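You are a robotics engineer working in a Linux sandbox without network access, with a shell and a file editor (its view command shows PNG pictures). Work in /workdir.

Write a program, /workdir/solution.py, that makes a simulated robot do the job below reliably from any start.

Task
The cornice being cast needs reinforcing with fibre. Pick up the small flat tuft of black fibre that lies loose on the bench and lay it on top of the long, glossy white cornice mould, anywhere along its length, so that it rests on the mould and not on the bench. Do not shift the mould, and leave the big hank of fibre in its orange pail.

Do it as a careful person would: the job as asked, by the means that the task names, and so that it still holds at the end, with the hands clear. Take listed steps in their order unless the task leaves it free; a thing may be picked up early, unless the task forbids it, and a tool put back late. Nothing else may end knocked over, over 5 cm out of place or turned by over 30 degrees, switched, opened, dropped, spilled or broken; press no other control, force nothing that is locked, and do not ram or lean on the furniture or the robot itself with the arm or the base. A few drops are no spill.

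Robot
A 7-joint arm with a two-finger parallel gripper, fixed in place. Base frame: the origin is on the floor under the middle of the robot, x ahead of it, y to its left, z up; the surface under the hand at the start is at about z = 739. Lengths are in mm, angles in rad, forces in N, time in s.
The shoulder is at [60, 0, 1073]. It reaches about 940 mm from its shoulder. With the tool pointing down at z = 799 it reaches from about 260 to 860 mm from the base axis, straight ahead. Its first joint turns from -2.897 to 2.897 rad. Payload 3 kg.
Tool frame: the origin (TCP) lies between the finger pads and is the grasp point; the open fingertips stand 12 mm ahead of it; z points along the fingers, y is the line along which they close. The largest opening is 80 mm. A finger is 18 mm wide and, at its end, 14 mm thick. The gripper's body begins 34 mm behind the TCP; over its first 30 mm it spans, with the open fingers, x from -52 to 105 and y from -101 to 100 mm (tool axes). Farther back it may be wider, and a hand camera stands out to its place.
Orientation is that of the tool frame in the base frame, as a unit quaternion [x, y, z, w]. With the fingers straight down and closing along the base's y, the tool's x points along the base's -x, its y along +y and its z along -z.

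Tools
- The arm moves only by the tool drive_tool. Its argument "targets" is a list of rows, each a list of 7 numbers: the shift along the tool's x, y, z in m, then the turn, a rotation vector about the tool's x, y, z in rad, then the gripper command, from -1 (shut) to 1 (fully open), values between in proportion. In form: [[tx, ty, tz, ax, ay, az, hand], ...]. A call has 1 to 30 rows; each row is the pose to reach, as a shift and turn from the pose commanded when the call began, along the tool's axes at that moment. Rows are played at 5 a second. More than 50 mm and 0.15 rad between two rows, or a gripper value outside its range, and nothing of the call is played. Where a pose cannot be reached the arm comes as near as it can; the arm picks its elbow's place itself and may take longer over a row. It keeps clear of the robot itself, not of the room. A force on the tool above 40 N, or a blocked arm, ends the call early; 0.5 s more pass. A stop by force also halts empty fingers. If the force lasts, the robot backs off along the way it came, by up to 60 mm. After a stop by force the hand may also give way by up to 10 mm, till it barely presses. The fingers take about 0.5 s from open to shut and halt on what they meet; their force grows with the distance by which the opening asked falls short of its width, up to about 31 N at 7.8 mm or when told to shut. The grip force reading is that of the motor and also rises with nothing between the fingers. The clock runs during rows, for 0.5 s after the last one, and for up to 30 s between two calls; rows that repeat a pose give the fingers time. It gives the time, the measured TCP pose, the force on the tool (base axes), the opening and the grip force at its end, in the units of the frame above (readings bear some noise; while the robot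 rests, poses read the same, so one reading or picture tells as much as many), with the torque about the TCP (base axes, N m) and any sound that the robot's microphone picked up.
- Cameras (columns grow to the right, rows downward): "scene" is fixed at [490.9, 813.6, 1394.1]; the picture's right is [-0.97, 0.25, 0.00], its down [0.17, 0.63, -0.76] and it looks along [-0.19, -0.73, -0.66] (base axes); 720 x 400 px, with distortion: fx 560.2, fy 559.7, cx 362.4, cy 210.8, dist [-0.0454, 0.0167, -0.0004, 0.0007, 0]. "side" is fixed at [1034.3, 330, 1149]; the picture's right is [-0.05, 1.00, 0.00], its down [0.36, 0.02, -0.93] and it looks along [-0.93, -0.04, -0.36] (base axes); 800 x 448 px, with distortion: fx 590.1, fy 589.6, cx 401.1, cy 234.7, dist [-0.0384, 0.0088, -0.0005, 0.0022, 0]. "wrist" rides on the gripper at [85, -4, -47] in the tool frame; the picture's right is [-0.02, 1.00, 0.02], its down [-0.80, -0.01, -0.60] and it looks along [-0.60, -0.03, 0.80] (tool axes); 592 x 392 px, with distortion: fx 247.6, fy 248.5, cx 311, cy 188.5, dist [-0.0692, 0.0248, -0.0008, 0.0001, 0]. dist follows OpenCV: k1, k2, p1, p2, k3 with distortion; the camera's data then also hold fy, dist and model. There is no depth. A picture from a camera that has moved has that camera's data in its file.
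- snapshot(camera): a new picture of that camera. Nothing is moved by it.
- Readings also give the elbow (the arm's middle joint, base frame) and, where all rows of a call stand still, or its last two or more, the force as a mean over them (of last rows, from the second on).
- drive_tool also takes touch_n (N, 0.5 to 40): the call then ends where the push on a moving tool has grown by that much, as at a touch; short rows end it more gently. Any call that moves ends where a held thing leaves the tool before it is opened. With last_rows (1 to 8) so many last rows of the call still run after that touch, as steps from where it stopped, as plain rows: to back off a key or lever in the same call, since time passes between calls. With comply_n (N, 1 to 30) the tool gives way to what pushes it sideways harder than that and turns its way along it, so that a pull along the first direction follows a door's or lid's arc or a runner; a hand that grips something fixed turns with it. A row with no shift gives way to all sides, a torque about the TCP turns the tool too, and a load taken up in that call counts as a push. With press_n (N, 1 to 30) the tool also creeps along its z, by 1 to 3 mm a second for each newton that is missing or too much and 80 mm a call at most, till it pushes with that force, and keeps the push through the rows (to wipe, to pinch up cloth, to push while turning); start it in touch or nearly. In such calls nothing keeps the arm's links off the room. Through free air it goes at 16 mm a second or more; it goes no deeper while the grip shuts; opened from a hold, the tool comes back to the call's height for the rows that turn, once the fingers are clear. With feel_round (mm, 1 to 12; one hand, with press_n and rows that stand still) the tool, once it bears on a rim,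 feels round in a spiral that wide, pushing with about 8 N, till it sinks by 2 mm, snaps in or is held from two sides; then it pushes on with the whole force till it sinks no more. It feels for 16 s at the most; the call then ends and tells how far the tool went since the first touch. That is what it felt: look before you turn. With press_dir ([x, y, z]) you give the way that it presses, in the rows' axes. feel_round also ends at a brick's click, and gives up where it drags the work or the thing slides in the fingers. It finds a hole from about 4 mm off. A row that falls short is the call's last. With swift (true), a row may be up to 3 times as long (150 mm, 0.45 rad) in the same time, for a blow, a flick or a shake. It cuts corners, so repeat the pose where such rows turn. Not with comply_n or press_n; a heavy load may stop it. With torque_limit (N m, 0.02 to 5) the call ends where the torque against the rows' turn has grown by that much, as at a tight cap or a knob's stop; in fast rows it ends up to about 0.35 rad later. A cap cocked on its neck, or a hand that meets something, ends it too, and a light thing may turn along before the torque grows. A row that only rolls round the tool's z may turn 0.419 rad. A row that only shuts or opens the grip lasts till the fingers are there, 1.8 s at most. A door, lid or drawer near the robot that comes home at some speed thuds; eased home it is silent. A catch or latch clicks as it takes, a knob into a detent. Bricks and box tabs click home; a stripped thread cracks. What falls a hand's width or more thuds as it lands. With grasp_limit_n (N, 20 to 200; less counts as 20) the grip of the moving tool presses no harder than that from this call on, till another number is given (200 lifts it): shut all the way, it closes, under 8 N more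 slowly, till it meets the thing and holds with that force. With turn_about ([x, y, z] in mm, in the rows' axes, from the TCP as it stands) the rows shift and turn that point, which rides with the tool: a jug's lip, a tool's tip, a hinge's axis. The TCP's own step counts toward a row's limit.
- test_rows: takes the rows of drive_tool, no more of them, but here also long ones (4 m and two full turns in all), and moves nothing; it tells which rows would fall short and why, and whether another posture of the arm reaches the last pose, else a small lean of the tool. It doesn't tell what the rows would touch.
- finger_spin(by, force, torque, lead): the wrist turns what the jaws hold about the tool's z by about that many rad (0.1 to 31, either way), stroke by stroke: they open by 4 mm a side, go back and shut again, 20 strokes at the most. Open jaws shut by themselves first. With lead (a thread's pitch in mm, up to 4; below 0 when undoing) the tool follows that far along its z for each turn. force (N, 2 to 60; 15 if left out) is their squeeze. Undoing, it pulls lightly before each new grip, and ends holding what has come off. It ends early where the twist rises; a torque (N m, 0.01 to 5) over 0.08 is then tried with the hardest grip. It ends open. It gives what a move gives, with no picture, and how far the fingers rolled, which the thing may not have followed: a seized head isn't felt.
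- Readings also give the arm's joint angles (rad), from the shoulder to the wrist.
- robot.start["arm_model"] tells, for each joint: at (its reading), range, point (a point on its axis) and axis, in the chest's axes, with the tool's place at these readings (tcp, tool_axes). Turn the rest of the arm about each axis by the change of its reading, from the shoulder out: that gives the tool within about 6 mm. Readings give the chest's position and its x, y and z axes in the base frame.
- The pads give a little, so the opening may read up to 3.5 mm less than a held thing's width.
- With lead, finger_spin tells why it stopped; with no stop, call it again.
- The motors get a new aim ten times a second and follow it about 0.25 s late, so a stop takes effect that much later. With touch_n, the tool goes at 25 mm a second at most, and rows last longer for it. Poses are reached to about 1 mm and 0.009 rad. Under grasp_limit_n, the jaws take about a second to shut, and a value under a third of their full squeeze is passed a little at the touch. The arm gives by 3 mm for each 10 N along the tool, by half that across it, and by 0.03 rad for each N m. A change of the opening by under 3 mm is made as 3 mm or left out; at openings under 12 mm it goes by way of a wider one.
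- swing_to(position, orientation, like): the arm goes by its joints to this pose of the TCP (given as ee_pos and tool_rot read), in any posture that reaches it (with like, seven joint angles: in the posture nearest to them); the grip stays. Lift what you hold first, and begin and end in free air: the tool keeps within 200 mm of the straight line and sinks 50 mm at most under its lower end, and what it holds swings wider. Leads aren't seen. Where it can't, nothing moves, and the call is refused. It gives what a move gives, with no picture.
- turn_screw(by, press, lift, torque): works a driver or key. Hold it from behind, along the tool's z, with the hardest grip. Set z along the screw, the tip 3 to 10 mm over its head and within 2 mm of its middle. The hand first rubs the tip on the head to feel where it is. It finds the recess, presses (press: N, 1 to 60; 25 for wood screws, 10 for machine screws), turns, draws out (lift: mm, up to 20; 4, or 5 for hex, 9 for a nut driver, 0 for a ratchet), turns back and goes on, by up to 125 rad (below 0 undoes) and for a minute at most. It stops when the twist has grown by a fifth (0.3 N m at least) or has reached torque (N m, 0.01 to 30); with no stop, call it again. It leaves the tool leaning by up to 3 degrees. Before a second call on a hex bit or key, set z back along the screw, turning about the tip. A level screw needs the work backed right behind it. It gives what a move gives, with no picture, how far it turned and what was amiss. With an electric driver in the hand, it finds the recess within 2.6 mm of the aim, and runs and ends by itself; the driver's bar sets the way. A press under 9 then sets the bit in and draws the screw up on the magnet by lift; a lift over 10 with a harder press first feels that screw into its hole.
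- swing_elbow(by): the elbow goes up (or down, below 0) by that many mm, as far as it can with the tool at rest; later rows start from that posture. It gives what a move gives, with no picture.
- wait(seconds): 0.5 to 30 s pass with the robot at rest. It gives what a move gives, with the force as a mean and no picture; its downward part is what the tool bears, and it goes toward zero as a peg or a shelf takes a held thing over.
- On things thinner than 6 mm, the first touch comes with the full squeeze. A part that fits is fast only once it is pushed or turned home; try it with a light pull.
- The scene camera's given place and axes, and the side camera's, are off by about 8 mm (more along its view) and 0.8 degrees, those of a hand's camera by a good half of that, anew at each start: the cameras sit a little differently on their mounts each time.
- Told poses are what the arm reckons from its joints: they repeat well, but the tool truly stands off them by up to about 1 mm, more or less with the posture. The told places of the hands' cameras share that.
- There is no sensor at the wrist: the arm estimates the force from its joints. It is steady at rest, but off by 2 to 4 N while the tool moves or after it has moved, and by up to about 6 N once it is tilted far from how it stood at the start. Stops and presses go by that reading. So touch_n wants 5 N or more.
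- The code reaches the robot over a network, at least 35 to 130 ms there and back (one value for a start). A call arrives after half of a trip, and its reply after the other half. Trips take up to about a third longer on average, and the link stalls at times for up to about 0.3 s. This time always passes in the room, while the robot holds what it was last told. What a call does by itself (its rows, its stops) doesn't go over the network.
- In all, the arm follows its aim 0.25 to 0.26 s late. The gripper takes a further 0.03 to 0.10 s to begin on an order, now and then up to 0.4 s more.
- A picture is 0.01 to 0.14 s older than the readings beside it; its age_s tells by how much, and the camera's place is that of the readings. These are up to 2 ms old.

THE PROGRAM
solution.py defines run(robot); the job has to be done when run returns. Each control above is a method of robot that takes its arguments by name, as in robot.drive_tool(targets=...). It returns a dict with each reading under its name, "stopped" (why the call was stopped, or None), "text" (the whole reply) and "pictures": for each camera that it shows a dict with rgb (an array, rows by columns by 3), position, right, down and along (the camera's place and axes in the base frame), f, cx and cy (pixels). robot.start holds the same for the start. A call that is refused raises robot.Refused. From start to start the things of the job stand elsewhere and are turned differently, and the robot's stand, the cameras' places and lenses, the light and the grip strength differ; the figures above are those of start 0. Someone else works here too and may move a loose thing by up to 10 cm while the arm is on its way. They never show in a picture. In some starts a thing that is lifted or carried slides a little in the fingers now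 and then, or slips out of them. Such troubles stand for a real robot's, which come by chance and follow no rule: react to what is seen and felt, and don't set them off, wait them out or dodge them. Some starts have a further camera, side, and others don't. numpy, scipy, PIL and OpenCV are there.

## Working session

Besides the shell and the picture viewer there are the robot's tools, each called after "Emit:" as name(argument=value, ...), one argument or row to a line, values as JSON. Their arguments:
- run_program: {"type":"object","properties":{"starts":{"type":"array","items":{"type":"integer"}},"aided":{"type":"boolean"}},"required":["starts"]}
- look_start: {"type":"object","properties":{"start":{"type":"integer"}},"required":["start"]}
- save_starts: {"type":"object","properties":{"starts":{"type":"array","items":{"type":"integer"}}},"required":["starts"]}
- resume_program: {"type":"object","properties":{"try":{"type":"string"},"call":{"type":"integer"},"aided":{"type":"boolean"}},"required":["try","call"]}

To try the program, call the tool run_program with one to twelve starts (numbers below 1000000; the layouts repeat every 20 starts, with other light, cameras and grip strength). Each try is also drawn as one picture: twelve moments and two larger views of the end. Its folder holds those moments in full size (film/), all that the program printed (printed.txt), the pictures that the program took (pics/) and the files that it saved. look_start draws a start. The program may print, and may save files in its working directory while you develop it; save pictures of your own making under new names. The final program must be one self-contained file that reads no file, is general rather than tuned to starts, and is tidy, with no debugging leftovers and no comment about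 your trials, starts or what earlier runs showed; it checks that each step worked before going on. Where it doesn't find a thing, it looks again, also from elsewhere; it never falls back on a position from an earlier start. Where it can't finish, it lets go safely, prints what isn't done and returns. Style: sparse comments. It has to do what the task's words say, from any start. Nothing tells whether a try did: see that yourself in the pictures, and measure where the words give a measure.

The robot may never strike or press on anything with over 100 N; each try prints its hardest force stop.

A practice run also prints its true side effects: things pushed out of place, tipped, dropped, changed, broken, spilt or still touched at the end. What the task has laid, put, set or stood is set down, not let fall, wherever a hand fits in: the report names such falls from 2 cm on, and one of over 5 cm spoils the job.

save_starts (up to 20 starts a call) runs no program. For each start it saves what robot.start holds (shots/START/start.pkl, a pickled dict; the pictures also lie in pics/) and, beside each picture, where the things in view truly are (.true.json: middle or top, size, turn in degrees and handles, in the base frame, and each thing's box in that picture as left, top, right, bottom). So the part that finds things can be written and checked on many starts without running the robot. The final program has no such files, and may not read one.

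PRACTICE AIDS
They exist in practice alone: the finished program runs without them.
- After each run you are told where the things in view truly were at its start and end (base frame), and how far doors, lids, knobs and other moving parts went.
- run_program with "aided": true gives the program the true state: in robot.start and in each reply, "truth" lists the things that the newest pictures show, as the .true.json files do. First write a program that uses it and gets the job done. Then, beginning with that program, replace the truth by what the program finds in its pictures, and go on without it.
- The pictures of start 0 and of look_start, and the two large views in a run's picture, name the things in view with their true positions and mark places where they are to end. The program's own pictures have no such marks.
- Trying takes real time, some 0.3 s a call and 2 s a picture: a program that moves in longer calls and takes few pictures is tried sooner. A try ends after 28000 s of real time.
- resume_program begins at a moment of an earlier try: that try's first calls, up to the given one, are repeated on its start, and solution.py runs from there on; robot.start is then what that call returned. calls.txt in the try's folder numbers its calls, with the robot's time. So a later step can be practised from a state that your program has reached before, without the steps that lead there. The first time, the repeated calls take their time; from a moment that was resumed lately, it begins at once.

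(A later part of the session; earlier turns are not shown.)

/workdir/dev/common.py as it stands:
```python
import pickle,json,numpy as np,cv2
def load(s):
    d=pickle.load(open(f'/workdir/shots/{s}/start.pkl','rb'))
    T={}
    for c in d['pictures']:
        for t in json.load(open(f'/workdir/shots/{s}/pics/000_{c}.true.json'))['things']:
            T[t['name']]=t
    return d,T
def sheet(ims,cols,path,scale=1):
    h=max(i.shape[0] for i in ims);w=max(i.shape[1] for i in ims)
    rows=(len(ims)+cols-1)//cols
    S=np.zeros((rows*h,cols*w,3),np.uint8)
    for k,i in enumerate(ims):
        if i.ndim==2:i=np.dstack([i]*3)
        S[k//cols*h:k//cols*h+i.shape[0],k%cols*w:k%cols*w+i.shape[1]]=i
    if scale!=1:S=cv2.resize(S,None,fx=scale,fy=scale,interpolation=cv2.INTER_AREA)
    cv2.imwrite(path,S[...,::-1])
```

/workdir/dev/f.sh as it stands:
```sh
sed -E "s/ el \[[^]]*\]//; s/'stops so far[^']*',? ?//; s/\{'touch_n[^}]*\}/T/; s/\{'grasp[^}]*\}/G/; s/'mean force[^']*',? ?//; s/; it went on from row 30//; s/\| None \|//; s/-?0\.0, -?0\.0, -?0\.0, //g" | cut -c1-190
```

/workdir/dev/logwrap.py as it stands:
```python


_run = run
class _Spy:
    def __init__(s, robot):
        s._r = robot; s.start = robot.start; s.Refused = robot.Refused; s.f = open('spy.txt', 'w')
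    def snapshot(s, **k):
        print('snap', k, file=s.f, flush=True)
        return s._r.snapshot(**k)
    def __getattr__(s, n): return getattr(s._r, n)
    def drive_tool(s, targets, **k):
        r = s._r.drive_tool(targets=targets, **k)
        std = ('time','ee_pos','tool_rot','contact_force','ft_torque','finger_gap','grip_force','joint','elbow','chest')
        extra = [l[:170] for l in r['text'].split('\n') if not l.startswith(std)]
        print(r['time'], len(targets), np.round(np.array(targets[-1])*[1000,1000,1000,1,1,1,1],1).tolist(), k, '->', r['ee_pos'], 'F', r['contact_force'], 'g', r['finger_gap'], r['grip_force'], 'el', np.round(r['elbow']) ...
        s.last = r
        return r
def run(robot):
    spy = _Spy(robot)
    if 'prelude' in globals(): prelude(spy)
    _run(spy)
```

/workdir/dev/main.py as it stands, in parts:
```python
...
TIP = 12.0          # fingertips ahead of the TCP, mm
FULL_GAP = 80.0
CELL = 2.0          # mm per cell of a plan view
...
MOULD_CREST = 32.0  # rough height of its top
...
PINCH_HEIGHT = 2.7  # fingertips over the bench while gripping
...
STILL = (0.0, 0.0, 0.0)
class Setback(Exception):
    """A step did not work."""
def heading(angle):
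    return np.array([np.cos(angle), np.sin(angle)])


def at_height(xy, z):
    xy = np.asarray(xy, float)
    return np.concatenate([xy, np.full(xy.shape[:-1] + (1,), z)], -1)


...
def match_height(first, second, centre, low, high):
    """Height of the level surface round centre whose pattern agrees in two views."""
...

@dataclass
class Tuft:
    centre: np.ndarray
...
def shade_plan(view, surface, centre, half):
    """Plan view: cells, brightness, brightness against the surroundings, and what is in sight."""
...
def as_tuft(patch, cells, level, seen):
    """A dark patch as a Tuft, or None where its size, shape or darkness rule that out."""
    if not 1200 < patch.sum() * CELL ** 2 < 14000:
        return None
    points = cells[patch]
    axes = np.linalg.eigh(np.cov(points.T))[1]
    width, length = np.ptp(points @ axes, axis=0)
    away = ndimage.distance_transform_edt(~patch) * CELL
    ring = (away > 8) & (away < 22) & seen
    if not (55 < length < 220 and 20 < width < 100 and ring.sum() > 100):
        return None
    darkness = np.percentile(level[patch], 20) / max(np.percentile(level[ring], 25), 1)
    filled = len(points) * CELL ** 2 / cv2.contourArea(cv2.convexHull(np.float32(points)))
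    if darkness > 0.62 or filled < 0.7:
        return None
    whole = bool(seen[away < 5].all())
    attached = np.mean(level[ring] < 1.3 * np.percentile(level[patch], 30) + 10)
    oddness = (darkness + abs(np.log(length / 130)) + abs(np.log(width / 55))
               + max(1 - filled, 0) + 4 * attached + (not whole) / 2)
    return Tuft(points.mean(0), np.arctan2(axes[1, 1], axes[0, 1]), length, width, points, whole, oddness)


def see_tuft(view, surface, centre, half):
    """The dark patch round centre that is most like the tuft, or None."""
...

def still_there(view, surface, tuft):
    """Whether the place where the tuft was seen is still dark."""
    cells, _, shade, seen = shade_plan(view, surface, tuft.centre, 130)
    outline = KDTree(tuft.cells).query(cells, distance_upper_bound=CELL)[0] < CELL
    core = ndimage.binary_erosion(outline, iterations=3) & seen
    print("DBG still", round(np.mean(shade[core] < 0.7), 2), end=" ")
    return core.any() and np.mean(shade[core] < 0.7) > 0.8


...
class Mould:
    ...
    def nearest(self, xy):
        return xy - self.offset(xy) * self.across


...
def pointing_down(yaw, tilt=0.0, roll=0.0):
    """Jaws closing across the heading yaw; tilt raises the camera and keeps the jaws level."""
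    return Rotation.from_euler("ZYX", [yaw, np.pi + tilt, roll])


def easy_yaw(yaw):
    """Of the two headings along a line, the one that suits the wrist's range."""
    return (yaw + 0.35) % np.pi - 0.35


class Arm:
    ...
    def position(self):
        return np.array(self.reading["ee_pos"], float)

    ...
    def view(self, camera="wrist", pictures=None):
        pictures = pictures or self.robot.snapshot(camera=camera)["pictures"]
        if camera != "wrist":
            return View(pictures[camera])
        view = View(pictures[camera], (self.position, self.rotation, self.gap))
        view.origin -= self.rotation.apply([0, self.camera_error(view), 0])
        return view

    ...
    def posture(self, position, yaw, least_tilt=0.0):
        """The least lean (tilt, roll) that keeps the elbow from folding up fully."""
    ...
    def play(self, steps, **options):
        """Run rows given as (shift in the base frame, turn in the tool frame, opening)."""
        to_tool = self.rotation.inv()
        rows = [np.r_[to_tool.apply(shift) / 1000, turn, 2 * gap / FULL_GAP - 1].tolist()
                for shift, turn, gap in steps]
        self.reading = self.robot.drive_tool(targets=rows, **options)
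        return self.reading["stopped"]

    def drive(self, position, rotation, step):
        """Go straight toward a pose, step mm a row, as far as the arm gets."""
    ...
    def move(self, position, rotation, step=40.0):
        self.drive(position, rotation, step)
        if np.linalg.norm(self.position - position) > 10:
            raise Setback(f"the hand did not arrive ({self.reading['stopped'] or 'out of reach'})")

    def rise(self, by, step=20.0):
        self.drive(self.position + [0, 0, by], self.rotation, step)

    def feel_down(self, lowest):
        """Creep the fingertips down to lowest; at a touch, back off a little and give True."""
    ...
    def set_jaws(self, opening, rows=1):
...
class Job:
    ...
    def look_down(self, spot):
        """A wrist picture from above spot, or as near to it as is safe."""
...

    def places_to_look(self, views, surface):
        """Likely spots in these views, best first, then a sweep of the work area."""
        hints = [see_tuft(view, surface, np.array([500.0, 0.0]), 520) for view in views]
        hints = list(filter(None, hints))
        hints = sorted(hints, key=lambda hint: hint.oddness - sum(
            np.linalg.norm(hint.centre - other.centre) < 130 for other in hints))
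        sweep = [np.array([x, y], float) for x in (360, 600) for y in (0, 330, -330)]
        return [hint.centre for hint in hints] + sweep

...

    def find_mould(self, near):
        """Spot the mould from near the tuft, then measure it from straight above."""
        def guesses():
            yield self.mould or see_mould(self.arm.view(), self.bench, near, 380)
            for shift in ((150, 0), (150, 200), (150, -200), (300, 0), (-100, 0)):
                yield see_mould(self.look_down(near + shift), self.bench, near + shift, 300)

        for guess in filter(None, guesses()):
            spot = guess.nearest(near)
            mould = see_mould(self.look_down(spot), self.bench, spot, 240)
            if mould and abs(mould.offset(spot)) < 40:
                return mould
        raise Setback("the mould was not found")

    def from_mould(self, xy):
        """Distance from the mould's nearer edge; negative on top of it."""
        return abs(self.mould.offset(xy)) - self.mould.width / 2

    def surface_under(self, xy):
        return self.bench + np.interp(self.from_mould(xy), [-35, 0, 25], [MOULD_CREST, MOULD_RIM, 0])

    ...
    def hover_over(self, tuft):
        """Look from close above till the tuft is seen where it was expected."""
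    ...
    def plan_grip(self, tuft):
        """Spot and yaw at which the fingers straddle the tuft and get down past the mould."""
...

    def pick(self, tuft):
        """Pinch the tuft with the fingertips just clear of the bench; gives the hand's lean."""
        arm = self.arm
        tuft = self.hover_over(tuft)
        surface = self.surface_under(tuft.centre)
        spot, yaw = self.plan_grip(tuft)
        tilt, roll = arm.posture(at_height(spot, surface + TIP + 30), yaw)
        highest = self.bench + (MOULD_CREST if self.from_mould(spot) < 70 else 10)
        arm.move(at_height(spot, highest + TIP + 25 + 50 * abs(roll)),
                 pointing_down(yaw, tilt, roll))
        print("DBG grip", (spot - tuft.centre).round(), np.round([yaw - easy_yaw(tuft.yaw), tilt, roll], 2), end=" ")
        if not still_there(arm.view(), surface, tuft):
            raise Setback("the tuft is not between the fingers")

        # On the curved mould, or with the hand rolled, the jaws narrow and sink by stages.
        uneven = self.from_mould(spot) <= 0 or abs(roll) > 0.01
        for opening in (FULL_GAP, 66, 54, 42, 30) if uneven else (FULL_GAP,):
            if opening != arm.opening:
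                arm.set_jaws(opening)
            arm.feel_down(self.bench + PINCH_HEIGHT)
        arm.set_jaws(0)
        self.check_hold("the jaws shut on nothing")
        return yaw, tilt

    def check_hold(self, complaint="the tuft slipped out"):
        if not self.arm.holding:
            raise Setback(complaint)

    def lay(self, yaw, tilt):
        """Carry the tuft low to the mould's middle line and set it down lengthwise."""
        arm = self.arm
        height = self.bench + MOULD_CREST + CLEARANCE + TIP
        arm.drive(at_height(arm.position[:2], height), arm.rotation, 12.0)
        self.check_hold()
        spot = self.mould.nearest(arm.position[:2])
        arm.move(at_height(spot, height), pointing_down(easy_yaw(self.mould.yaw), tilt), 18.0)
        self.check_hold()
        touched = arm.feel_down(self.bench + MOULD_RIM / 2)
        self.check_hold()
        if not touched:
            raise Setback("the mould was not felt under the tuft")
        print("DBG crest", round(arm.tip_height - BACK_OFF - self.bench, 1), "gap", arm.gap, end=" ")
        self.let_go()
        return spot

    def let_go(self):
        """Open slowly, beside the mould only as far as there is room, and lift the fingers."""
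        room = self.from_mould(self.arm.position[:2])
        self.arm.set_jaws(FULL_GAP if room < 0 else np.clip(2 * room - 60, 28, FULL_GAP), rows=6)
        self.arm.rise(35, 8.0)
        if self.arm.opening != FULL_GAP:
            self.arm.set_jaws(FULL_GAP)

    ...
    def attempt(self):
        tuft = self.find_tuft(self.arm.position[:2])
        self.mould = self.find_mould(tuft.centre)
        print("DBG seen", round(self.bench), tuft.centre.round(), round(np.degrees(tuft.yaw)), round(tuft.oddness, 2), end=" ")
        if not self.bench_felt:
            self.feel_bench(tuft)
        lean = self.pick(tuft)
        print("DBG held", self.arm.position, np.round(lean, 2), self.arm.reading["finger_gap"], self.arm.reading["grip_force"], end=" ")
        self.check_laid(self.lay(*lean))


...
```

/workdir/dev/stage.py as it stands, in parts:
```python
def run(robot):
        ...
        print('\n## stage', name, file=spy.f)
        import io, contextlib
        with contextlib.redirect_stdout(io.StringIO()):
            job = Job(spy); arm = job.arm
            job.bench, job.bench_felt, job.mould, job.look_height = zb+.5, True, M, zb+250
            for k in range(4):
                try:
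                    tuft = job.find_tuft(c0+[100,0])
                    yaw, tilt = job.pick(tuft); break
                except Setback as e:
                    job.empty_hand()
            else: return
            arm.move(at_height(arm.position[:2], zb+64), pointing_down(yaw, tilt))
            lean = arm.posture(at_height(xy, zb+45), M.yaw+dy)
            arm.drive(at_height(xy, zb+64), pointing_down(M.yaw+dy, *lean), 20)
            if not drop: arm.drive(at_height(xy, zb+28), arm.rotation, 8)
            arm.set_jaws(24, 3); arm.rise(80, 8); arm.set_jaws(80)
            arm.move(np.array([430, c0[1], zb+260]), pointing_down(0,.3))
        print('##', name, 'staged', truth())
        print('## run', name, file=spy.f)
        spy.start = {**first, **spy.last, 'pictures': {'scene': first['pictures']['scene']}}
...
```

```bash
cd /workdir && python3 - <<'E'
s=open('/workdir/dev/main.py').read()
def rep(a,b):
    global s
    assert s.count(a)==1,(a,s.count(a))
    s=s.replace(a,b)
def between(a,b,new):
    global s
    i=s.index(a); j=s.index(b,i)
    s=s[:i]+new+s[j:]
rep('''    attached = np.mean(level[ring] < 1.3 * np.percentile(level[patch], 30) + 10)
''','')
rep(" + 4 * attached","")
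between('    def places_to_look(','    def find_mould(','''    def places_to_look(self):
        """Likely spots first, then a sweep of the work area."""
        views = self.start_views.values()
        if self.bench is not None:
            yield self.arm.position[:2]
            views = [self.arm.view(name) for name in self.start_views]
        surface, middle = self.bench or self.look_height - 265, np.array([500.0, 0.0])
        hints = list(filter(None, (see_tuft(view, surface, middle, 520) for view in views)))

        def doubt(hint):
            return hint.oddness - sum(np.linalg.norm(hint.centre - h.centre) < 130 for h in hints)

        yield from (hint.centre for hint in sorted(hints, key=doubt))
        yield from (np.array([x, y], float) for x in (360, 600) for y in (0, 330, -330))

    def find_tuft(self):
        """Find the tuft in two wrist pictures, which also give the bench's rough height."""
        for spot in self.places_to_look():
            for _ in range(2):
                pair = [self.look_down(spot + [0, side]) for side in (-60, 60)]
                z = self.bench or match_height(
                    *pair, spot, self.look_height - 480, self.look_height - 90)
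                found = [see_tuft(view, z, spot, 300) for view in pair] if z else []
                tuft = min(filter(None, found), key=lambda t: t.oddness, default=None)
                if tuft is None or tuft.oddness > 1.5:
                    break
                if np.linalg.norm(tuft.centre - spot) < 110 \\
                        and all(dark_share(view, z, tuft) > 0.7 for view in pair):
                    self.bench, self.look_height = z, z + 250
                    return tuft
                spot = tuft.centre
        raise Setback("the tuft was not found")

''')
between('def still_there(','@dataclass\nclass Mould','''def dark_share(view, surface, tuft):
    """How much of the place where the tuft was seen is dark in this view."""
    cells, _, shade, seen = shade_plan(view, surface, tuft.centre, 130)
    outline = KDTree(tuft.cells).query(cells, distance_upper_bound=CELL)[0] < CELL
    core = ndimage.binary_erosion(outline, iterations=3) & seen
    return np.mean(shade[core] < 0.7) if core.any() else 0.0


''')
between('    def pick(self','    def check_hold(','''    def straddle(self, tuft):
        """Lower the open jaws round the tuft; gives the hand's tilt."""
        arm = self.arm
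        surface = self.surface_under(tuft.centre)
        spot, yaw = self.plan_grip(tuft)
        tilt, roll = arm.posture(at_height(spot, surface + TIP + 30), yaw)
        highest = self.bench + (MOULD_CREST if self.from_mould(spot) < 70 else 10)
        arm.move(at_height(spot, highest + TIP + 25 + 50 * abs(roll)),
                 pointing_down(yaw, tilt, roll))
        share = dark_share(arm.view(), surface, tuft)
        print("DBG grip", (spot - tuft.centre).round(), np.round([yaw - easy_yaw(tuft.yaw), tilt, roll, share], 2), end=" ")
        if share < 0.8:
            raise Setback("the tuft is not between the fingers")

        # On the curved mould, or with the hand rolled, the jaws narrow and sink by stages.
        uneven = self.from_mould(spot) <= 0 or abs(roll) > 0.01
        for opening in (FULL_GAP, 66, 54, 42) if uneven else (FULL_GAP,):
            if opening != arm.opening:
                arm.set_jaws(opening)
            arm.feel_down(self.bench + PINCH_HEIGHT)
        return tilt

    def pick(self, tuft):
        """Pinch the tuft with the fingertips just clear of the bench."""
        arm = self.arm
        tuft = self.hover_over(tuft)
        if self.straddle(tuft) > 0.36:
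            # Too near the base for a sound grip: first slide the tuft outward.
            outward = arm.position[:2] - arm.shoulder[:2]
            shift = outward * (310 / np.linalg.norm(outward) - 1)
            arm.set_jaws(36)
            arm.move(arm.position + at_height(shift, 1), arm.rotation, 5.0)
            self.let_go()
            tuft.centre = tuft.centre + shift
            self.straddle(self.hover_over(tuft))
        arm.set_jaws(0)
        self.check_hold("the jaws shut on nothing")

''')
rep("def lay(self, yaw, tilt):","def lay(self):")
rep("pointing_down(easy_yaw(self.mould.yaw), tilt), 18.0)","pointing_down(easy_yaw(self.mould.yaw)), 18.0)")
rep("        lean = self.pick(tuft)\n","        self.pick(tuft)\n")
rep("np.round(lean, 2), ","'tip', round(self.arm.tip_height - self.bench, 1), ")
rep("self.lay(*lean)","self.lay()")
open('/workdir/dev/main.py','w').write(s)
s=open('/workdir/dev/stage.py').read()
s=s.replace("yaw, tilt = job.pick(tuft); break","job.pick(tuft); break").replace("zb+64), pointing_down(yaw, tilt))","zb+64), arm.rotation)")
open('/workdir/dev/stage.py','w').write(s)
E
cat > dev/t4.py <<'E'
from cal import *
import pickle
D=pickle.load(open('dev/D.pkl','rb'))
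for k,j in ((34,35),(35,34),(37,38),(38,37),(158,161),(41,42),(24,23),(0,1)):
    f,v,zb,c,half=D[k]; t=see_tuft(v,zb,c,half); print(k,j,round(t.oddness,2),round(dark_share(D[j][1],zb,t),2))
E
python3 dev/t4.py
cat dev/main.py dev/logwrap.py dev/stage.py > solution.py; echo "CASES='near2 near skew wall lean far'.split()" >> solution.py
```

```text
34 35 0.64 0.23
35 34 1.1 0.23
37 38 0.52 0.29
38 37 0.74 0.53
158 161 0.51 1.0
41 42 0.62 0.82
24 23 0.6 0.85
0 1 0.41 1.0
```

Emit:
run_program(
  starts=[26,38],
  aided=true,
)

```text
start 26: the program crashed; ended at 0 s after 0 calls; force stops 0; side effects: none; picture: runs/018_start26/film.png
truly, at the start (base frame, mm): tuft of black fibre middle [351.0, 104.0, 756.0]; front cornice mould middle [509.0, 307.0, 764.0], turned -84.0 degrees
truly, at the end (base frame, mm): tuft of black fibre middle [351.0, 104.0, 756.0]; front cornice mould middle [509.0, 307.0, 764.0], turned -84.0 degrees
Traceback (most recent call last):
  File "solution.py", line 652, in run
    tuft = job.find_tuft(c0+[100,0])
TypeError: Job.find_tuft() takes 1 positional argument but 2 were given

start 38: the program crashed; ended at 0 s after 0 calls; force stops 0; side effects: none; picture: runs/018_start38/film.png
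truly, at the start (base frame, mm): tuft of black fibre middle [356.0, 26.0, 844.0]; front cornice mould middle [551.0, 239.0, 854.0], turned -89.0 degrees
truly, at the end (base frame, mm): tuft of black fibre middle [356.0, 26.0, 844.0]; front cornice mould middle [551.0, 239.0, 854.0], turned -89.0 degrees
Traceback (most recent call last):
  File "solution.py", line 652, in run
    tuft = job.find_tuft(c0+[100,0])
TypeError: Job.find_tuft() takes 1 positional argument but 2 were given
```

```bash
cd /workdir && sed -i 's/job.find_tuft(c0+\[100,0\])/job.find_tuft()/' dev/stage.py && sed -i 's/self.find_tuft(self.arm.position\[:2\])/self.find_tuft()/' dev/main.py && grep -n "find_tuft\|survey\|still_there\|lowest_touch" dev/main.py dev/stage.py
cat dev/main.py dev/logwrap.py dev/stage.py > solution.py; echo "CASES='near2 near skew wall lean far'.split()" >> solution.py
```

```text
dev/main.py:404:    def find_tuft(self):
dev/main.py:586:        tuft = self.find_tuft()
dev/stage.py:24:                    tuft = job.find_tuft()
```

Emit:
run_program(
  starts=[26,38],
  aided=true,
)

```text
start 26: the program ran to its end; ended at 940 s after 437 calls; force stops 3, the hardest at 40 N; side effects: none; picture: runs/019_start26/film.png
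truly, at the start (base frame, mm): tuft of black fibre middle [351.0, 104.0, 756.0]; front cornice mould middle [509.0, 307.0, 764.0], turned -84.0 degrees
truly, at the end (base frame, mm): tuft of black fibre middle [532.0, 67.0, 786.0]; front cornice mould middle [509.0, 307.0, 764.0], turned -84.0 degrees; red oil pail middle [944.0, -111.0, 818.0], turned -88.0 degrees
## near2 staged [275.0, 15.0] off -263 h 7 top 15
DBG seen 750 [275.  12.] 65 0.57 DBG grip [0. 0.] [0.   0.55 0.   1.  ] DBG grip [0. 0.] [0. 0. 0. 1.] DBG held [369.2  17.9 764.5] tip 2.9 6.1 16.6 DBG crest 30.2 gap 6.1 DBG laid [  1.  27. 104.]
Done: the tuft lies on top of the mould.
   -> [535.0, 38.0] off -2 h 37 top 45
## near staged [248.0, 89.0] off -282 h 7 top 15
DBG seen 750 [247.  84.] 64 0.94 DBG grip [0. 0.] [0.   0.45 0.   1.  ] DBG grip [0. 0.] [0. 0. 0. 1.] DBG held [336.9 128.4 764.4] tip 2.8 5.3 21.2 DBG crest 30.2 gap 5.7 DBG laid [  2.  27. 108.]
Done: the tuft lies on top of the mould.
   -> [524.0, 151.0] off -1 h 37 top 45
## skew staged [431.0, 124.0] off -97 h 7 top 15
DBG seen 750 [433. 122.] 85 0.49 DBG grip [-18.  18.] [1.05 0.   0.   1.  ] DBG held [414.9 140.6 767.1] tip 5.4 3.0 17.5 DBG crest 34.7 gap 2.7 DBG laid [  3.  48. 106.]
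Done: the tuft lies on top of the mould.
   -> [531.0, 123.0] off 3 h 37 top 45
## wall staged [445.0, 121.0] off -83 h 7 top 15
DBG seen 750 [447. 115.] 96 0.55 DBG grip [-24.  18.] [-1.83  0.    0.    1.  ] Setback: the jaws shut on nothing.
DBG seen 750 [416. 103.] 79 0.49 DBG grip [-12. -12.] [0. 0. 0. 1.] DBG held [402.7  89.8 765. ] tip 3.4 6.1 22.0 DBG crest 30.3 gap 6.5 DBG laid [  2.  26. 108.]
Done: the tuft lies on top of the mould.
   -> [526.0, 123.0] off -2 h 37 top 45
## lean staged [441.0, 126.0] off -87 h 7 top 15
DBG seen 750 [445. 120.] 104 0.42 DBG grip [-18.  18.] [-2.09  0.    0.    1.  ] DBG held [426.3 137.6 764.3] tip 2.7 4.2 16.8 DBG crest 30.8 gap 4.2 DBG laid [ 17.  64. 106.]
Setback: the tuft does not lie well on top of the mould.
DBG seen 750 [536. 171.] -137 0.37 DBG grip [0. 0.] [0. 0. 0. 1.] DBG held [537.2 172.3 793.5] tip 32.0 5.3 20.8 DBG crest 30.0 gap 5.7 DBG laid [  1.  24. 106.]
Done: the tuft lies on top of the mould.
   -> [521.0, 165.0] off -3 h 37 top 45
## far staged [601.0, 116.0] off 72 h 19 top 31
DBG seen 750 [600. 119.] 101 0.37 DBG grip [ 24. -18.] [-2.09  0.    0.    0.99] DBG held [624.8 105.6 771.9] tip 10.3 3.8 18.4 DBG crest 32.9 gap 3.8 DBG laid [-12.  66. 102.]
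Setback: the tuft does not lie well on top of the mould.
DBG seen 750 [516.  55.] -145 0.45 DBG grip [0. 0.] [0. 0. 0. 1.] DBG held [524.   65.5 793.6] tip 32.0 5.7 17.8 DBG crest 30.2 gap 5.3 DBG laid [  1.  26. 106.]
Done: the tuft lies on top of the mould.
   -> [532.0, 67.0] off -2 h 37 top 45

start 38: the program ran to its end; ended at 1103 s after 529 calls; force stops 0; side effects: none; picture: runs/019_start38/film.png
truly, at the start (base frame, mm): tuft of black fibre middle [356.0, 26.0, 844.0]; front cornice mould middle [551.0, 239.0, 854.0], turned -89.0 degrees
truly, at the end (base frame, mm): tuft of black fibre middle [554.0, 4.0, 878.0]; front cornice mould middle [551.0, 239.0, 854.0], turned -89.0 degrees
, -68.0] off -1 h 41 top 51
## near staged [246.0, 12.0] off -309 h 7 top 17
DBG seen 838 [244.   6.] 56 0.61 DBG grip [0. 0.] [ 0.    0.6  -0.1   0.81] DBG grip [0. 0.] [0. 0. 0. 1.] DBG held [371.2  14.9 852.1] tip 2.5 5.2 26.2 DBG crest 34.1 gap 5.5 DBG laid [  2.  29. 120.]
Done: the tuft lies on top of the mould.
   -> [554.0, 21.0] off -1 h 41 top 51
## skew staged [440.0, 35.0] off -115 h 7 top 17
DBG seen 838 [440.  30.] 73 0.39 DBG grip [-6.  0.] [-0.52  0.    0.    1.  ] DBG held [436.   32.4 852.4] tip 2.8 4.3 28.0 DBG crest 34.3 gap 5.0 DBG laid [  3.  36. 122.]
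Done: the tuft lies on top of the mould.
   -> [554.0, 43.0] off -0 h 41 top 51
## wall staged [454.0, 36.0] off -101 h 7 top 17
DBG seen 838 [455.  32.] 72 0.38 DBG grip [-12. -12.] [-0.79  0.    0.    1.  ] DBG held [443.1  19.9 851.3] tip 1.8 3.4 22.0 DBG crest 34.3 gap 3.4 DBG laid [ -3.  51. 122.]
Done: the tuft lies on top of the mould.
   -> [547.0, 42.0] off -7 h 41 top 51
## lean staged [470.0, 39.0] off -84 h 17 top 34
DBG seen 838 [472.  31.] 91 0.45 DBG grip [-24.  30.] [-1.83  0.    0.    1.  ] Setback: the jaws shut on nothing.
DBG seen 838 [483.   8.] 99 0.41 DBG grip [-24.  24.] [-1.83  0.    0.    1.  ] Setback: the jaws shut on nothing.
DBG seen 838 [480.  10.] 98 0.35 DBG grip [-24.  24.] [-1.83  0.    0.    1.  ] DBG held [457.8  35.6 852.4] tip 2.8 2.5 22.3 DBG crest 34.4 gap 2.4 DBG laid [ 30.  87. 122.]
Setback: the tuft does not lie well on top of the mould.
DBG seen 838 [583.  75.] -150 0.47 DBG grip [0. 0.] [0. 0. 0. 1.] DBG held [582.8  77.5 885.1] tip 35.5 7.9 16.1 DBG crest 34.0 gap 6.5 DBG laid [  1.  27. 120.]
Done: the tuft lies on top of the mould.
   -> [552.0, 73.0] off -2 h 41 top 51
## far staged [633.0, 8.0] off 78 h 23 top 36
DBG seen 838 [633.  13.] 103 0.38 DBG grip [ 18. -24.] [-2.09  0.    0.    1.  ] DBG held [651.2  -6.1 864.1] tip 14.5 5.0 22.7 DBG crest 39.6 gap 5.0 DBG laid [-49. 104. 120.]
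Setback: the tuft does not lie well on top of the mould.
DBG seen 838 [507. -26.] -149 0.51 DBG grip [0. 0.] [0. 0. 0. 1.] DBG held [510.4 -28.7 886.9] tip 37.4 5.7 19.9 Setback: the tuft slipped out.
DBG seen 838 [491.  10.] -140 0.46 DBG grip [-24.  -6.] [-0.52  0.    0.    1.  ] Setback: the jaws shut on nothing.
DBG seen 838 [496.   8.] -180 0.55 DBG grip [0. 0.] [0. 0. 0. 1.] DBG held [498.6   4.5 878. ] tip 28.5 7.6 16.8 DBG crest 34.5 gap 6.3 DBG laid [  1.  28. 122.]
Done: the tuft lies on top of the mould.
   -> [554.0, 4.0] off -1 h 41 top 51
```

```bash
cd /workdir && grep -n -B2 -A2 "force limit\|^## " runs/019_start26/spy.txt | sh dev/f.sh | grep -v "snap" | grep -B2 -A2 "limit" | cut -c1-170; grep -n "^## " runs/019_start26/spy.txt | tr '\n' ' '; python3 - <<'E'
s=open('/workdir/dev/main.py').read()
def rep(a,b):
    global s
    assert s.count(a)==1,(a,s.count(a))
    s=s.replace(a,b)
rep('''gives the hand's tilt."""''','''gives the hand's yaw and tilt."""''')
rep("        return tilt\n","        return yaw, tilt\n")
rep('''"""Pinch the tuft with the fingertips just clear of the bench."""''','''"""Pinch the tuft, fingertips just clear of the bench; gives the hand's angle to it."""''')
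rep('''        if self.straddle(tuft) > 0.36:
''','''        yaw, tilt = self.straddle(tuft)
        if tilt > 0.36:
''')
rep('''            self.straddle(self.hover_over(tuft))
''','''            tuft = self.hover_over(tuft)
            yaw, _ = self.straddle(tuft)
''')
rep('''        self.check_hold("the jaws shut on nothing")
''','''        self.check_hold("the jaws shut on nothing")
        return yaw - tuft.yaw
''')
rep("def lay(self):","def lay(self, twist):")
rep("pointing_down(easy_yaw(self.mould.yaw)), 18.0)","pointing_down(easy_yaw(self.mould.yaw + twist)), 18.0)")
rep("        self.pick(tuft)\n","        twist = self.pick(tuft)\n")
rep("self.lay()","self.lay(twist)")
open('/workdir/dev/main.py','w').write(s)
E
sed -n '/^class Job/,$p' dev/main.py
```

```text
2:## stage near2 27:## run near2 70:## stage near 96:## run near 140:## stage skew 166:## run skew 194:## stage wall 221:## run wall 271:## stage lean 296:## run lean 354:## stage far 379:## run far class Job:
    def __init__(self, robot):
        self.arm = Arm(robot)
        self.start_views = {name: self.arm.view(name, robot.start["pictures"])
                            for name in robot.start["pictures"]}
        self.look_height = self.arm.position[2]
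        self.bench = None
        self.bench_felt = False
        self.mould = None

    def look_down(self, spot):
        """A wrist picture from above spot, or as near to it as is safe."""
        place = np.array([max(spot[0] + 55, 370), np.clip(spot[1], -450, 500)])
        place *= min(1, 680 / np.linalg.norm(place))
        if self.arm.position[2] < self.look_height - 130:
            self.arm.rise(self.look_height - 120 - self.arm.position[2])
        self.arm.move(at_height(place, self.look_height), pointing_down(0, 0.45))
        return self.arm.view()

    def places_to_look(self):
        """Likely spots first, then a sweep of the work area."""
        views = self.start_views.values()
        if self.bench is not None:
            yield self.arm.position[:2]
            views = [self.arm.view(name) for name in self.start_views]
        surface, middle = self.bench or self.look_height - 265, np.array([500.0, 0.0])
        hints = list(filter(None, (see_tuft(view, surface, middle, 520) for view in views)))

        def doubt(hint):
            return hint.oddness - sum(np.linalg.norm(hint.centre - h.centre) < 130 for h in hints)

        yield from (hint.centre for hint in sorted(hints, key=doubt))
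        yield from (np.array([x, y], float) for x in (360, 600) for y in (0, 330, -330))

    def find_tuft(self):
        """Find the tuft in two wrist pictures, which also give the bench's rough height."""
        for spot in self.places_to_look():
            for _ in range(2):
                pair = [self.look_down(spot + [0, side]) for side in (-60, 60)]
                z = self.bench or match_height(
                    *pair, spot, self.look_height - 480, self.look_height - 90)
                found = [see_tuft(view, z, spot, 300) for view in pair] if z else []
                tuft = min(filter(None, found), key=lambda t: t.oddness, default=None)
                if tuft is None or tuft.oddness > 1.5:
                    break
                if np.linalg.norm(tuft.centre - spot) < 110 \
                        and all(dark_share(view, z, tuft) > 0.7 for view in pair):
                    self.bench, self.look_height = z, z + 250
                    return tuft
                spot = tuft.centre
        raise Setback("the tuft was not found")

    def find_mould(self, near):
        """Spot the mould from near the tuft, then measure it from straight above."""
        def guesses():
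            yield self.mould or see_mould(self.arm.view(), self.bench, near, 380)
            for shift in ((150, 0), (150, 200), (150, -200), (300, 0), (-100, 0)):
                yield see_mould(self.look_down(near + shift), self.bench, near + shift, 300)

        for guess in filter(None, guesses()):
            spot = guess.nearest(near)
            mould = see_mould(self.look_down(spot), self.bench, spot, 240)
            if mould and abs(mould.offset(spot)) < 40:
                return mould
        raise Setback("the mould was not found")

    def from_mould(self, xy):
        """Distance from the mould's nearer edge; negative on top of it."""
        return abs(self.mould.offset(xy)) - self.mould.width / 2

    def surface_under(self, xy):
        return self.bench + np.interp(self.from_mould(xy), [-35, 0, 25], [MOULD_CREST, MOULD_RIM, 0])

    def feel_bench(self, tuft):
        """Touch the bench at arm's length, where contact is gentle, clear of tuft and mould."""
        arm, mould = self.arm, self.mould
        near_side = np.sign(mould.offset(arm.shoulder[:2])) * mould.across
        lane = mould.nearest(tuft.centre) + (mould.width / 2 + 70) * near_side
        spots = [lane + along * heading(mould.yaw) for along in range(-600, 601, 10)
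                 if abs(along) > 220]
        spot = min(spots, key=lambda xy: abs(np.linalg.norm(xy - arm.shoulder[:2]) - 530)
                   + np.linalg.norm(xy - tuft.centre) / 5)
        arm.move(at_height(spot, self.bench + 120), pointing_down(easy_yaw(mould.yaw)))
        arm.set_jaws(0)
        arm.move(at_height(spot, self.bench + TIP + 45), arm.rotation, 15.0)
        touched = arm.feel_down(self.bench - 42)
        height = arm.tip_height - BACK_OFF
        arm.rise(100)
        arm.set_jaws(FULL_GAP)
        if not touched or height > self.bench + 35:
            self.bench = None
            raise Setback("the bench was not felt where it was seen")
        print("DBG bench seen", self.bench, "felt", round(height, 1), spot.round(), end=" ")
        self.bench, self.bench_felt = height, True

    def hover_over(self, tuft):
        """Look from close above till the tuft is seen where it was expected."""
        for _ in range(4):
            surface, yaw = self.surface_under(tuft.centre), easy_yaw(tuft.yaw)
            above = at_height(tuft.centre, surface + 120)
            self.arm.drive(above, pointing_down(yaw, *self.arm.posture(above, yaw, 0.35)), 40.0)
            expected, tuft = tuft, see_tuft(self.arm.view(), surface, tuft.centre, 200)
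            if tuft is None:
                break
            if tuft.whole and np.linalg.norm(tuft.centre - expected.centre) < 25:
                return tuft
        raise Setback("the tuft is no longer where it was seen")

    def plan_grip(self, tuft):
        """Spot and yaw at which the fingers straddle the tuft and get down past the mould."""
        if not 0 < self.from_mould(tuft.centre) < 80:
            return tuft.centre, easy_yaw(tuft.yaw)

        def cost(grip):
            spot, yaw = grip
            axes = np.array([heading(yaw), heading(yaw + np.pi / 2)])
            room = self.from_mould(spot) - np.abs(axes @ self.mould.across) @ [10, 64]
            x, y = np.abs(axes @ (tuft.cells - spot).T)
            pinched = ((x < 10) & (y < 38)).sum() * CELL ** 2
            trodden = ((x < 10) & (y >= 38) & (y < 56)).sum() * CELL ** 2
            return (max(8 - room, 0) + max(600 - pinched, 0) / 100 + trodden / 150
                    + np.linalg.norm(spot - tuft.centre) / 30 + abs(np.sin(yaw - tuft.yaw)))

        spots = grid(tuft.centre, 48)[::3, ::3].reshape(-1, 2)
        yaws = easy_yaw(tuft.yaw + np.radians(np.arange(0, 180, 15)))
        return min(((spot, yaw) for spot in spots for yaw in yaws), key=cost)

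    def straddle(self, tuft):
        """Lower the open jaws round the tuft; gives the hand's yaw and tilt."""
        arm = self.arm
        surface = self.surface_under(tuft.centre)
        spot, yaw = self.plan_grip(tuft)
        tilt, roll = arm.posture(at_height(spot, surface + TIP + 30), yaw)
        highest = self.bench + (MOULD_CREST if self.from_mould(spot) < 70 else 10)
        arm.move(at_height(spot, highest + TIP + 25 + 50 * abs(roll)),
                 pointing_down(yaw, tilt, roll))
        share = dark_share(arm.view(), surface, tuft)
        print("DBG grip", (spot - tuft.centre).round(), np.round([yaw - easy_yaw(tuft.yaw), tilt, roll, share], 2), end=" ")
        if share < 0.8:
            raise Setback("the tuft is not between the fingers")

        # On the curved mould, or with the hand rolled, the jaws narrow and sink by stages.
        uneven = self.from_mould(spot) <= 0 or abs(roll) > 0.01
        for opening in (FULL_GAP, 66, 54, 42) if uneven else (FULL_GAP,):
            if opening != arm.opening:
                arm.set_jaws(opening)
            arm.feel_down(self.bench + PINCH_HEIGHT)
        return yaw, tilt

    def pick(self, tuft):
        """Pinch the tuft, fingertips just clear of the bench; gives the hand's angle to it."""
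        arm = self.arm
        tuft = self.hover_over(tuft)
        yaw, tilt = self.straddle(tuft)
        if tilt > 0.36:
            # Too near the base for a sound grip: first slide the tuft outward.
            outward = arm.position[:2] - arm.shoulder[:2]
            shift = outward * (310 / np.linalg.norm(outward) - 1)
            arm.set_jaws(36)
            arm.move(arm.position + at_height(shift, 1), arm.rotation, 5.0)
            self.let_go()
            tuft.centre = tuft.centre + shift
            tuft = self.hover_over(tuft)
            yaw, _ = self.straddle(tuft)
        arm.set_jaws(0)
        self.check_hold("the jaws shut on nothing")
        return yaw - tuft.yaw

    def check_hold(self, complaint="the tuft slipped out"):
        if not self.arm.holding:
            raise Setback(complaint)

    def lay(self, twist):
        """Carry the tuft low to the mould's middle line and set it down lengthwise."""
        arm = self.arm
        height = self.bench + MOULD_CREST + CLEARANCE + TIP
        arm.drive(at_height(arm.position[:2], height), arm.rotation, 12.0)
        self.check_hold()
        spot = self.mould.nearest(arm.position[:2])
        arm.move(at_height(spot, height), pointing_down(easy_yaw(self.mould.yaw + twist)), 18.0)
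        self.check_hold()
        touched = arm.feel_down(self.bench + MOULD_RIM / 2)
        self.check_hold()
        if not touched:
            raise Setback("the mould was not felt under the tuft")
        print("DBG crest", round(arm.tip_height - BACK_OFF - self.bench, 1), "gap", arm.gap, end=" ")
        self.let_go()
        return spot

    def let_go(self):
        """Open slowly, beside the mould only as far as there is room, and lift the fingers."""
        room = self.from_mould(self.arm.position[:2])
        self.arm.set_jaws(FULL_GAP if room < 0 else np.clip(2 * room - 60, 28, FULL_GAP), rows=6)
        self.arm.rise(35, 8.0)
        if self.arm.opening != FULL_GAP:
            self.arm.set_jaws(FULL_GAP)

    def check_laid(self, spot):
        view = self.look_down(spot)
        mould = see_mould(view, self.bench, spot, 240) or self.mould
        tuft = see_tuft(view, self.bench + MOULD_CREST, spot, 200)
        if tuft is None:
            raise Setback("the tuft is not seen on the mould")
        print("DBG laid", np.round([mould.offset(tuft.centre), np.abs(mould.offset(tuft.cells)).max(), mould.width]))
        if abs(mould.offset(tuft.centre)) > 0.15 * mould.width \
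                or np.abs(mould.offset(tuft.cells)).max() > mould.width / 2:
            raise Setback("the tuft does not lie well on top of the mould")

    def empty_hand(self):
        """Set down whatever may be held and lift the open hand clear."""
        if self.bench_felt and self.arm.opening != FULL_GAP:
            self.arm.feel_down(self.bench + PINCH_HEIGHT)
            self.let_go()
        if self.bench is not None and self.arm.position[2] < self.bench + 100:
            self.arm.rise(self.bench + 110 - self.arm.position[2])
        if self.arm.opening != FULL_GAP:
            self.arm.set_jaws(FULL_GAP)

    def attempt(self):
        tuft = self.find_tuft()
        self.mould = self.find_mould(tuft.centre)
        print("DBG seen", round(self.bench), tuft.centre.round(), round(np.degrees(tuft.yaw)), round(tuft.oddness, 2), end=" ")
        if not self.bench_felt:
            self.feel_bench(tuft)
        twist = self.pick(tuft)
        print("DBG held", self.arm.position, 'tip', round(self.arm.tip_height - self.bench, 1), self.arm.reading["finger_gap"], self.arm.reading["grip_force"], end=" ")
        self.check_laid(self.lay(twist))


def run(robot):
    job = Job(robot)
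    for _ in range(ATTEMPTS):
        try:
            job.attempt()
        except (Setback, robot.Refused) as trouble:
            print(f"Setback: {trouble}.")
            job.empty_hand()
        else:
            print("Done: the tuft lies on top of the mould.")
            return
    print("Not done: the tuft could not be laid on the mould.")
```

```bash
cd /workdir && grep -n -B3 -A2 "| stopped" runs/019_start26/spy.txt | sh dev/f.sh | cut -c1-175
```

```text
129-260.4 4 [-0.0, 0.2, -45.1, -1.0] {} -> [336.8, 128.5, 809.8] F [-0.3, 1.0, -1.4] g 5.7 18.0  []
130-263.2 11 [-99.9, -159.0, -0.4, 0.0, 0.0, -0.6, -1.0] {} -> [523.8, 146.5, 808.9] F [-0.2, 1.3, 0.5] g 5.7 17.6  []
131-269.0 26 [-0.0, 0.0, 10.5, -1.0] T -> [523.2, 147.1, 798.5] F [0.4, 2.0, 0.6] g 5.7 17.9  []
132:272.7 28 [-0.0, 0.0, 11.5, -1.0] T -> [523.4, 146.9, 791.7] F [0.7, 1.7, 1.5] g 5.7 17.7 | stopped in row 16: the force on the tool passed its limit at | ['stopped in row 
133-273.5 1 [0.0, -0.0, -2.0, -1.0] {} -> [523.7, 147.2, 793.7] F [1.0, 1.5, 0.5] g 5.7 17.9  []
134-275.8 7 [1.0] G -> [523.7, 147.2, 793.7] F [0.9, 1.6, 0.5] g 80.2 0.1  []
--
202-snap {'camera': 'wrist'}
203-419.1 29 [-0.0, 0.0, 11.6, 1.0] T -> [530.3, 120.7, 806.7] F [-0.9, 0.4, 0.1] g 79.8 0.1  []
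204-425.7 30 [-0.0, 0.0, 12.1, 1.0] T -> [530.1, 121.0, 794.5] F [0.5, 1.0, -0.7] g 79.8 0.0  []
205:427.7 30 [-0.0, 0.0, 13.1, 1.0] T -> [530.3, 120.8, 791.9] F [0.8, 1.5, 0.5] g 79.8 0.0 | stopped in row 7: the force on the tool passed its limit at  | ['stopped in row 7
206-428.5 1 [0.0, -0.0, -2.0, 1.0] {} -> [530.0, 120.9, 794.1] F [1.1, 1.5, -0.3] g 79.8 0.1  []
207-429.7 2 [0.6] G -> [530.0, 120.8, 794.2] F [1.2, 1.7, -0.4] g 65.7 0.2  []
--
338-723.4 2 [0.4] G -> [537.5, 172.4, 792.9] F [0.4, 2.2, 0.5] g 54.0 0.1  []
339-726.5 30 [0.0, 0.0, 12.3, 0.4] T -> [537.4, 172.4, 793.4] F [0.9, 2.1, 0.6] g 54.0 0.1  ['a touch in row 9', ]
340-727.9 2 [0.1] G -> [537.5, 172.3, 793.4] F [0.9, 2.2, 0.4] g 40.7 0.9  []
341:729.5 21 [0.0, 0.0, 7.7, 0.1] T -> [537.4, 172.0, 791.8] F [0.4, 1.8, 1.3] g 40.7 0.8 | stopped in row 5: the force on the tool passed its limit at  | ['stopped in row 5: 
342-730.2 1 [-0.0, 0.0, -2.0, 0.1] {} -> [537.2, 172.3, 793.7] F [1.0, 1.5, 0.6] g 40.7 1.3  []
343-732.6 2 [-1.0] G -> [537.2, 172.3, 793.5] F [0.9, 1.5, 0.7] g 5.3 20.8  []
```

```bash
cd /workdir && cat > dev/exp_touch.py <<'E'
def _run(robot):
    arm = Arm(robot)
    T = {t['name'][:4]: t for t in robot.start['truth']}
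    m = T['fron']; M = Mould(np.array(m['centre'][:2]), np.radians(m['yaw']+180), m['size'][1]); zb, zt = m['foot_top_z']
    c0 = np.array(T['tuft']['centre'][:2])
    def at(r, off): return min((M.nearest(c0)-M.across*off+k*heading(M.yaw) for k in range(0,800,5)), key=lambda p: abs(np.linalg.norm(p-[60,0])-r))
    R = pointing_down(easy_yaw(M.yaw))
    rng = np.random.default_rng(0)
    for name, xy, z in (('b530',at(530,130),zb),('b620',at(620,130),zb),('b700',at(700,130),zb),('top',M.nearest(c0),zt)):
        arm.drive(at_height(arm.position[:2], zb+90), arm.rotation, 30) if arm.position[2]<zb+90 else 0
        arm.move(at_height(xy, zb+90), R); arm.set_jaws(0); arm.move(at_height(xy, z+25), R, 20)
        out = []; zs=[]
        for i in range(30):
            arm.move(at_height(xy+rng.uniform(-8,8,2), z+17.+rng.uniform(0,3)), R)
            d = np.r_[.5*np.arange(1,24), 9.5]
            s = str(arm.play([([0,0,-k],STILL,arm.opening) for k in d], touch_n=6, last_rows=1))
            out.append(' '+s.split('limit at ')[1].split()[0]+' ' if 'limit' in s else '.' if 'touch in' in arm.reading['text'] else '?')
            if out[-1]=='.': zs.append(arm.tip_height-2-z)
        print(name, ''.join(out), np.round([min(zs),max(zs)],1))
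    arm.rise(80)
E
cat dev/main.py dev/logwrap.py dev/exp_touch.py > solution.py
```

```text
(no output)
```

Emit:
run_program(
  starts=[26,20,29,21,28,38,39,31],
  aided=true,
)

```text
start 26: the program ran to its end; ended at 669 s after 256 calls; force stops 1, the hardest at 40 N; side effects: none; picture: runs/020_start26/film.png
truly, at the start (base frame, mm): tuft of black fibre middle [351.0, 104.0, 756.0]; front cornice mould middle [509.0, 307.0, 764.0], turned -84.0 degrees
truly, at the end (base frame, mm): tuft of black fibre middle [351.0, 104.0, 756.0]; front cornice mould middle [509.0, 307.0, 764.0], turned -84.0 degrees
b530 .............................. [-0.1  0.9]
b620 .............................. [-0.1  1. ]
b700 .............................. [-0.1  0.9]
top ........................... 40 .. [0.1 1. ]

start 20: the program ran to its end; ended at 656 s after 256 calls; force stops 1, the hardest at 40 N; side effects: none; picture: runs/020_start20/film.png
truly, at the start (base frame, mm): tuft of black fibre middle [370.0, 176.0, 746.0]; front cornice mould middle [534.0, 367.0, 754.0], turned -87.0 degrees
truly, at the end (base frame, mm): tuft of black fibre middle [370.0, 176.0, 746.0]; front cornice mould middle [534.0, 367.0, 754.0], turned -87.0 degrees
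b530 .............................. [0.2 1.4]
b620 .............................. [0.5 1.8]
b700 .............................. [0.7 1.9]
top ............ 40 ................. [-0.2  0.9]

start 29: the program ran to its end; ended at 685 s after 256 calls; force stops 1, the hardest at 40 N; side effects: none; picture: runs/020_start29/film.png
truly, at the start (base frame, mm): tuft of black fibre middle [365.0, 155.0, 752.0]; front cornice mould middle [525.0, 358.0, 760.0], turned -85.0 degrees
truly, at the end (base frame, mm): tuft of black fibre middle [365.0, 155.0, 752.0]; front cornice mould middle [525.0, 358.0, 760.0], turned -85.0 degrees
b530 .............................. [-0.8  0.4]
b620 .............................. [-0.2  0.5]
b700 .............................. [-0.3  0.6]
top ...................... 40 ....... [-0.2  0.5]

start 21: the program ran to its end; ended at 695 s after 256 calls; force stops 0; side effects: none; picture: runs/020_start21/film.png
truly, at the start (base frame, mm): tuft of black fibre middle [392.0, -62.0, 779.0]; front cornice mould middle [551.0, 148.0, 788.0], turned -84.0 degrees
truly, at the end (base frame, mm): tuft of black fibre middle [392.0, -62.0, 779.0]; front cornice mould middle [551.0, 148.0, 788.0], turned -84.0 degrees
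b530 .............................. [0.  0.9]
b620 .............................. [-0.1  1.2]
b700 .............................. [-0.2  1. ]
top .............................. [0.1 0.6]

start 28: the program ran to its end; ended at 676 s after 256 calls; force stops 0; side effects: none; picture: runs/020_start28/film.png
truly, at the start (base frame, mm): tuft of black fibre middle [347.0, 137.0, 879.0]; front cornice mould middle [523.0, 375.0, 889.0], turned -83.0 degrees
truly, at the end (base frame, mm): tuft of black fibre middle [347.0, 137.0, 879.0]; front cornice mould middle [523.0, 375.0, 889.0], turned -83.0 degrees
b530 .............................. [0.4 1.4]
b620 .............................. [0.  1.7]
b700 .............................. [0.5 1.7]
top .............................. [0.5 1.2]

start 38: the program ran to its end; ended at 650 s after 256 calls; force stops 0; side effects: none; picture: runs/020_start38/film.png
truly, at the start (base frame, mm): tuft of black fibre middle [356.0, 26.0, 844.0]; front cornice mould middle [551.0, 239.0, 854.0], turned -89.0 degrees
truly, at the end (base frame, mm): tuft of black fibre middle [356.0, 26.0, 844.0]; front cornice mould middle [551.0, 239.0, 854.0], turned -89.0 degrees
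b530 .............................. [0.7 1.4]
b620 .............................. [0.3 1.5]
b700 .............................. [0.3 1.4]
top .............................. [0.3 0.9]

start 39: the program ran to its end; ended at 693 s after 256 calls; force stops 1, the hardest at 40 N; side effects: none; picture: runs/020_start39/film.png
truly, at the start (base frame, mm): tuft of black fibre middle [356.0, 98.0, 835.0]; front cornice mould middle [573.0, 280.0, 844.0], turned -97.0 degrees
truly, at the end (base frame, mm): tuft of black fibre middle [356.0, 98.0, 835.0]; front cornice mould middle [573.0, 280.0, 844.0], turned -97.0 degrees
b530 .............................. [-0.2  0.5]
b620 .............................. [-0.2  0.5]
b700 ........?..................... [-0.8  0.5]
top ....... 40 ...................... [-0.8  0.3]

start 31: the program ran to its end; ended at 735 s after 256 calls; force stops 2, the hardest at 40 N; side effects: none; picture: runs/020_start31/film.png
truly, at the start (base frame, mm): tuft of black fibre middle [321.0, 151.0, 792.0]; front cornice mould middle [482.0, 364.0, 801.0], turned -84.0 degrees
truly, at the end (base frame, mm): tuft of black fibre middle [321.0, 151.0, 792.0]; front cornice mould middle [482.0, 364.0, 801.0], turned -84.0 degrees
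b530 .............................. [-0.7  0.2]
b620 ..?........................... [-0.9  0.1]
b700 .............................. [-1.3  0. ]
top .... 40 ............... 40 ......... [-1.4 -0.6]
```

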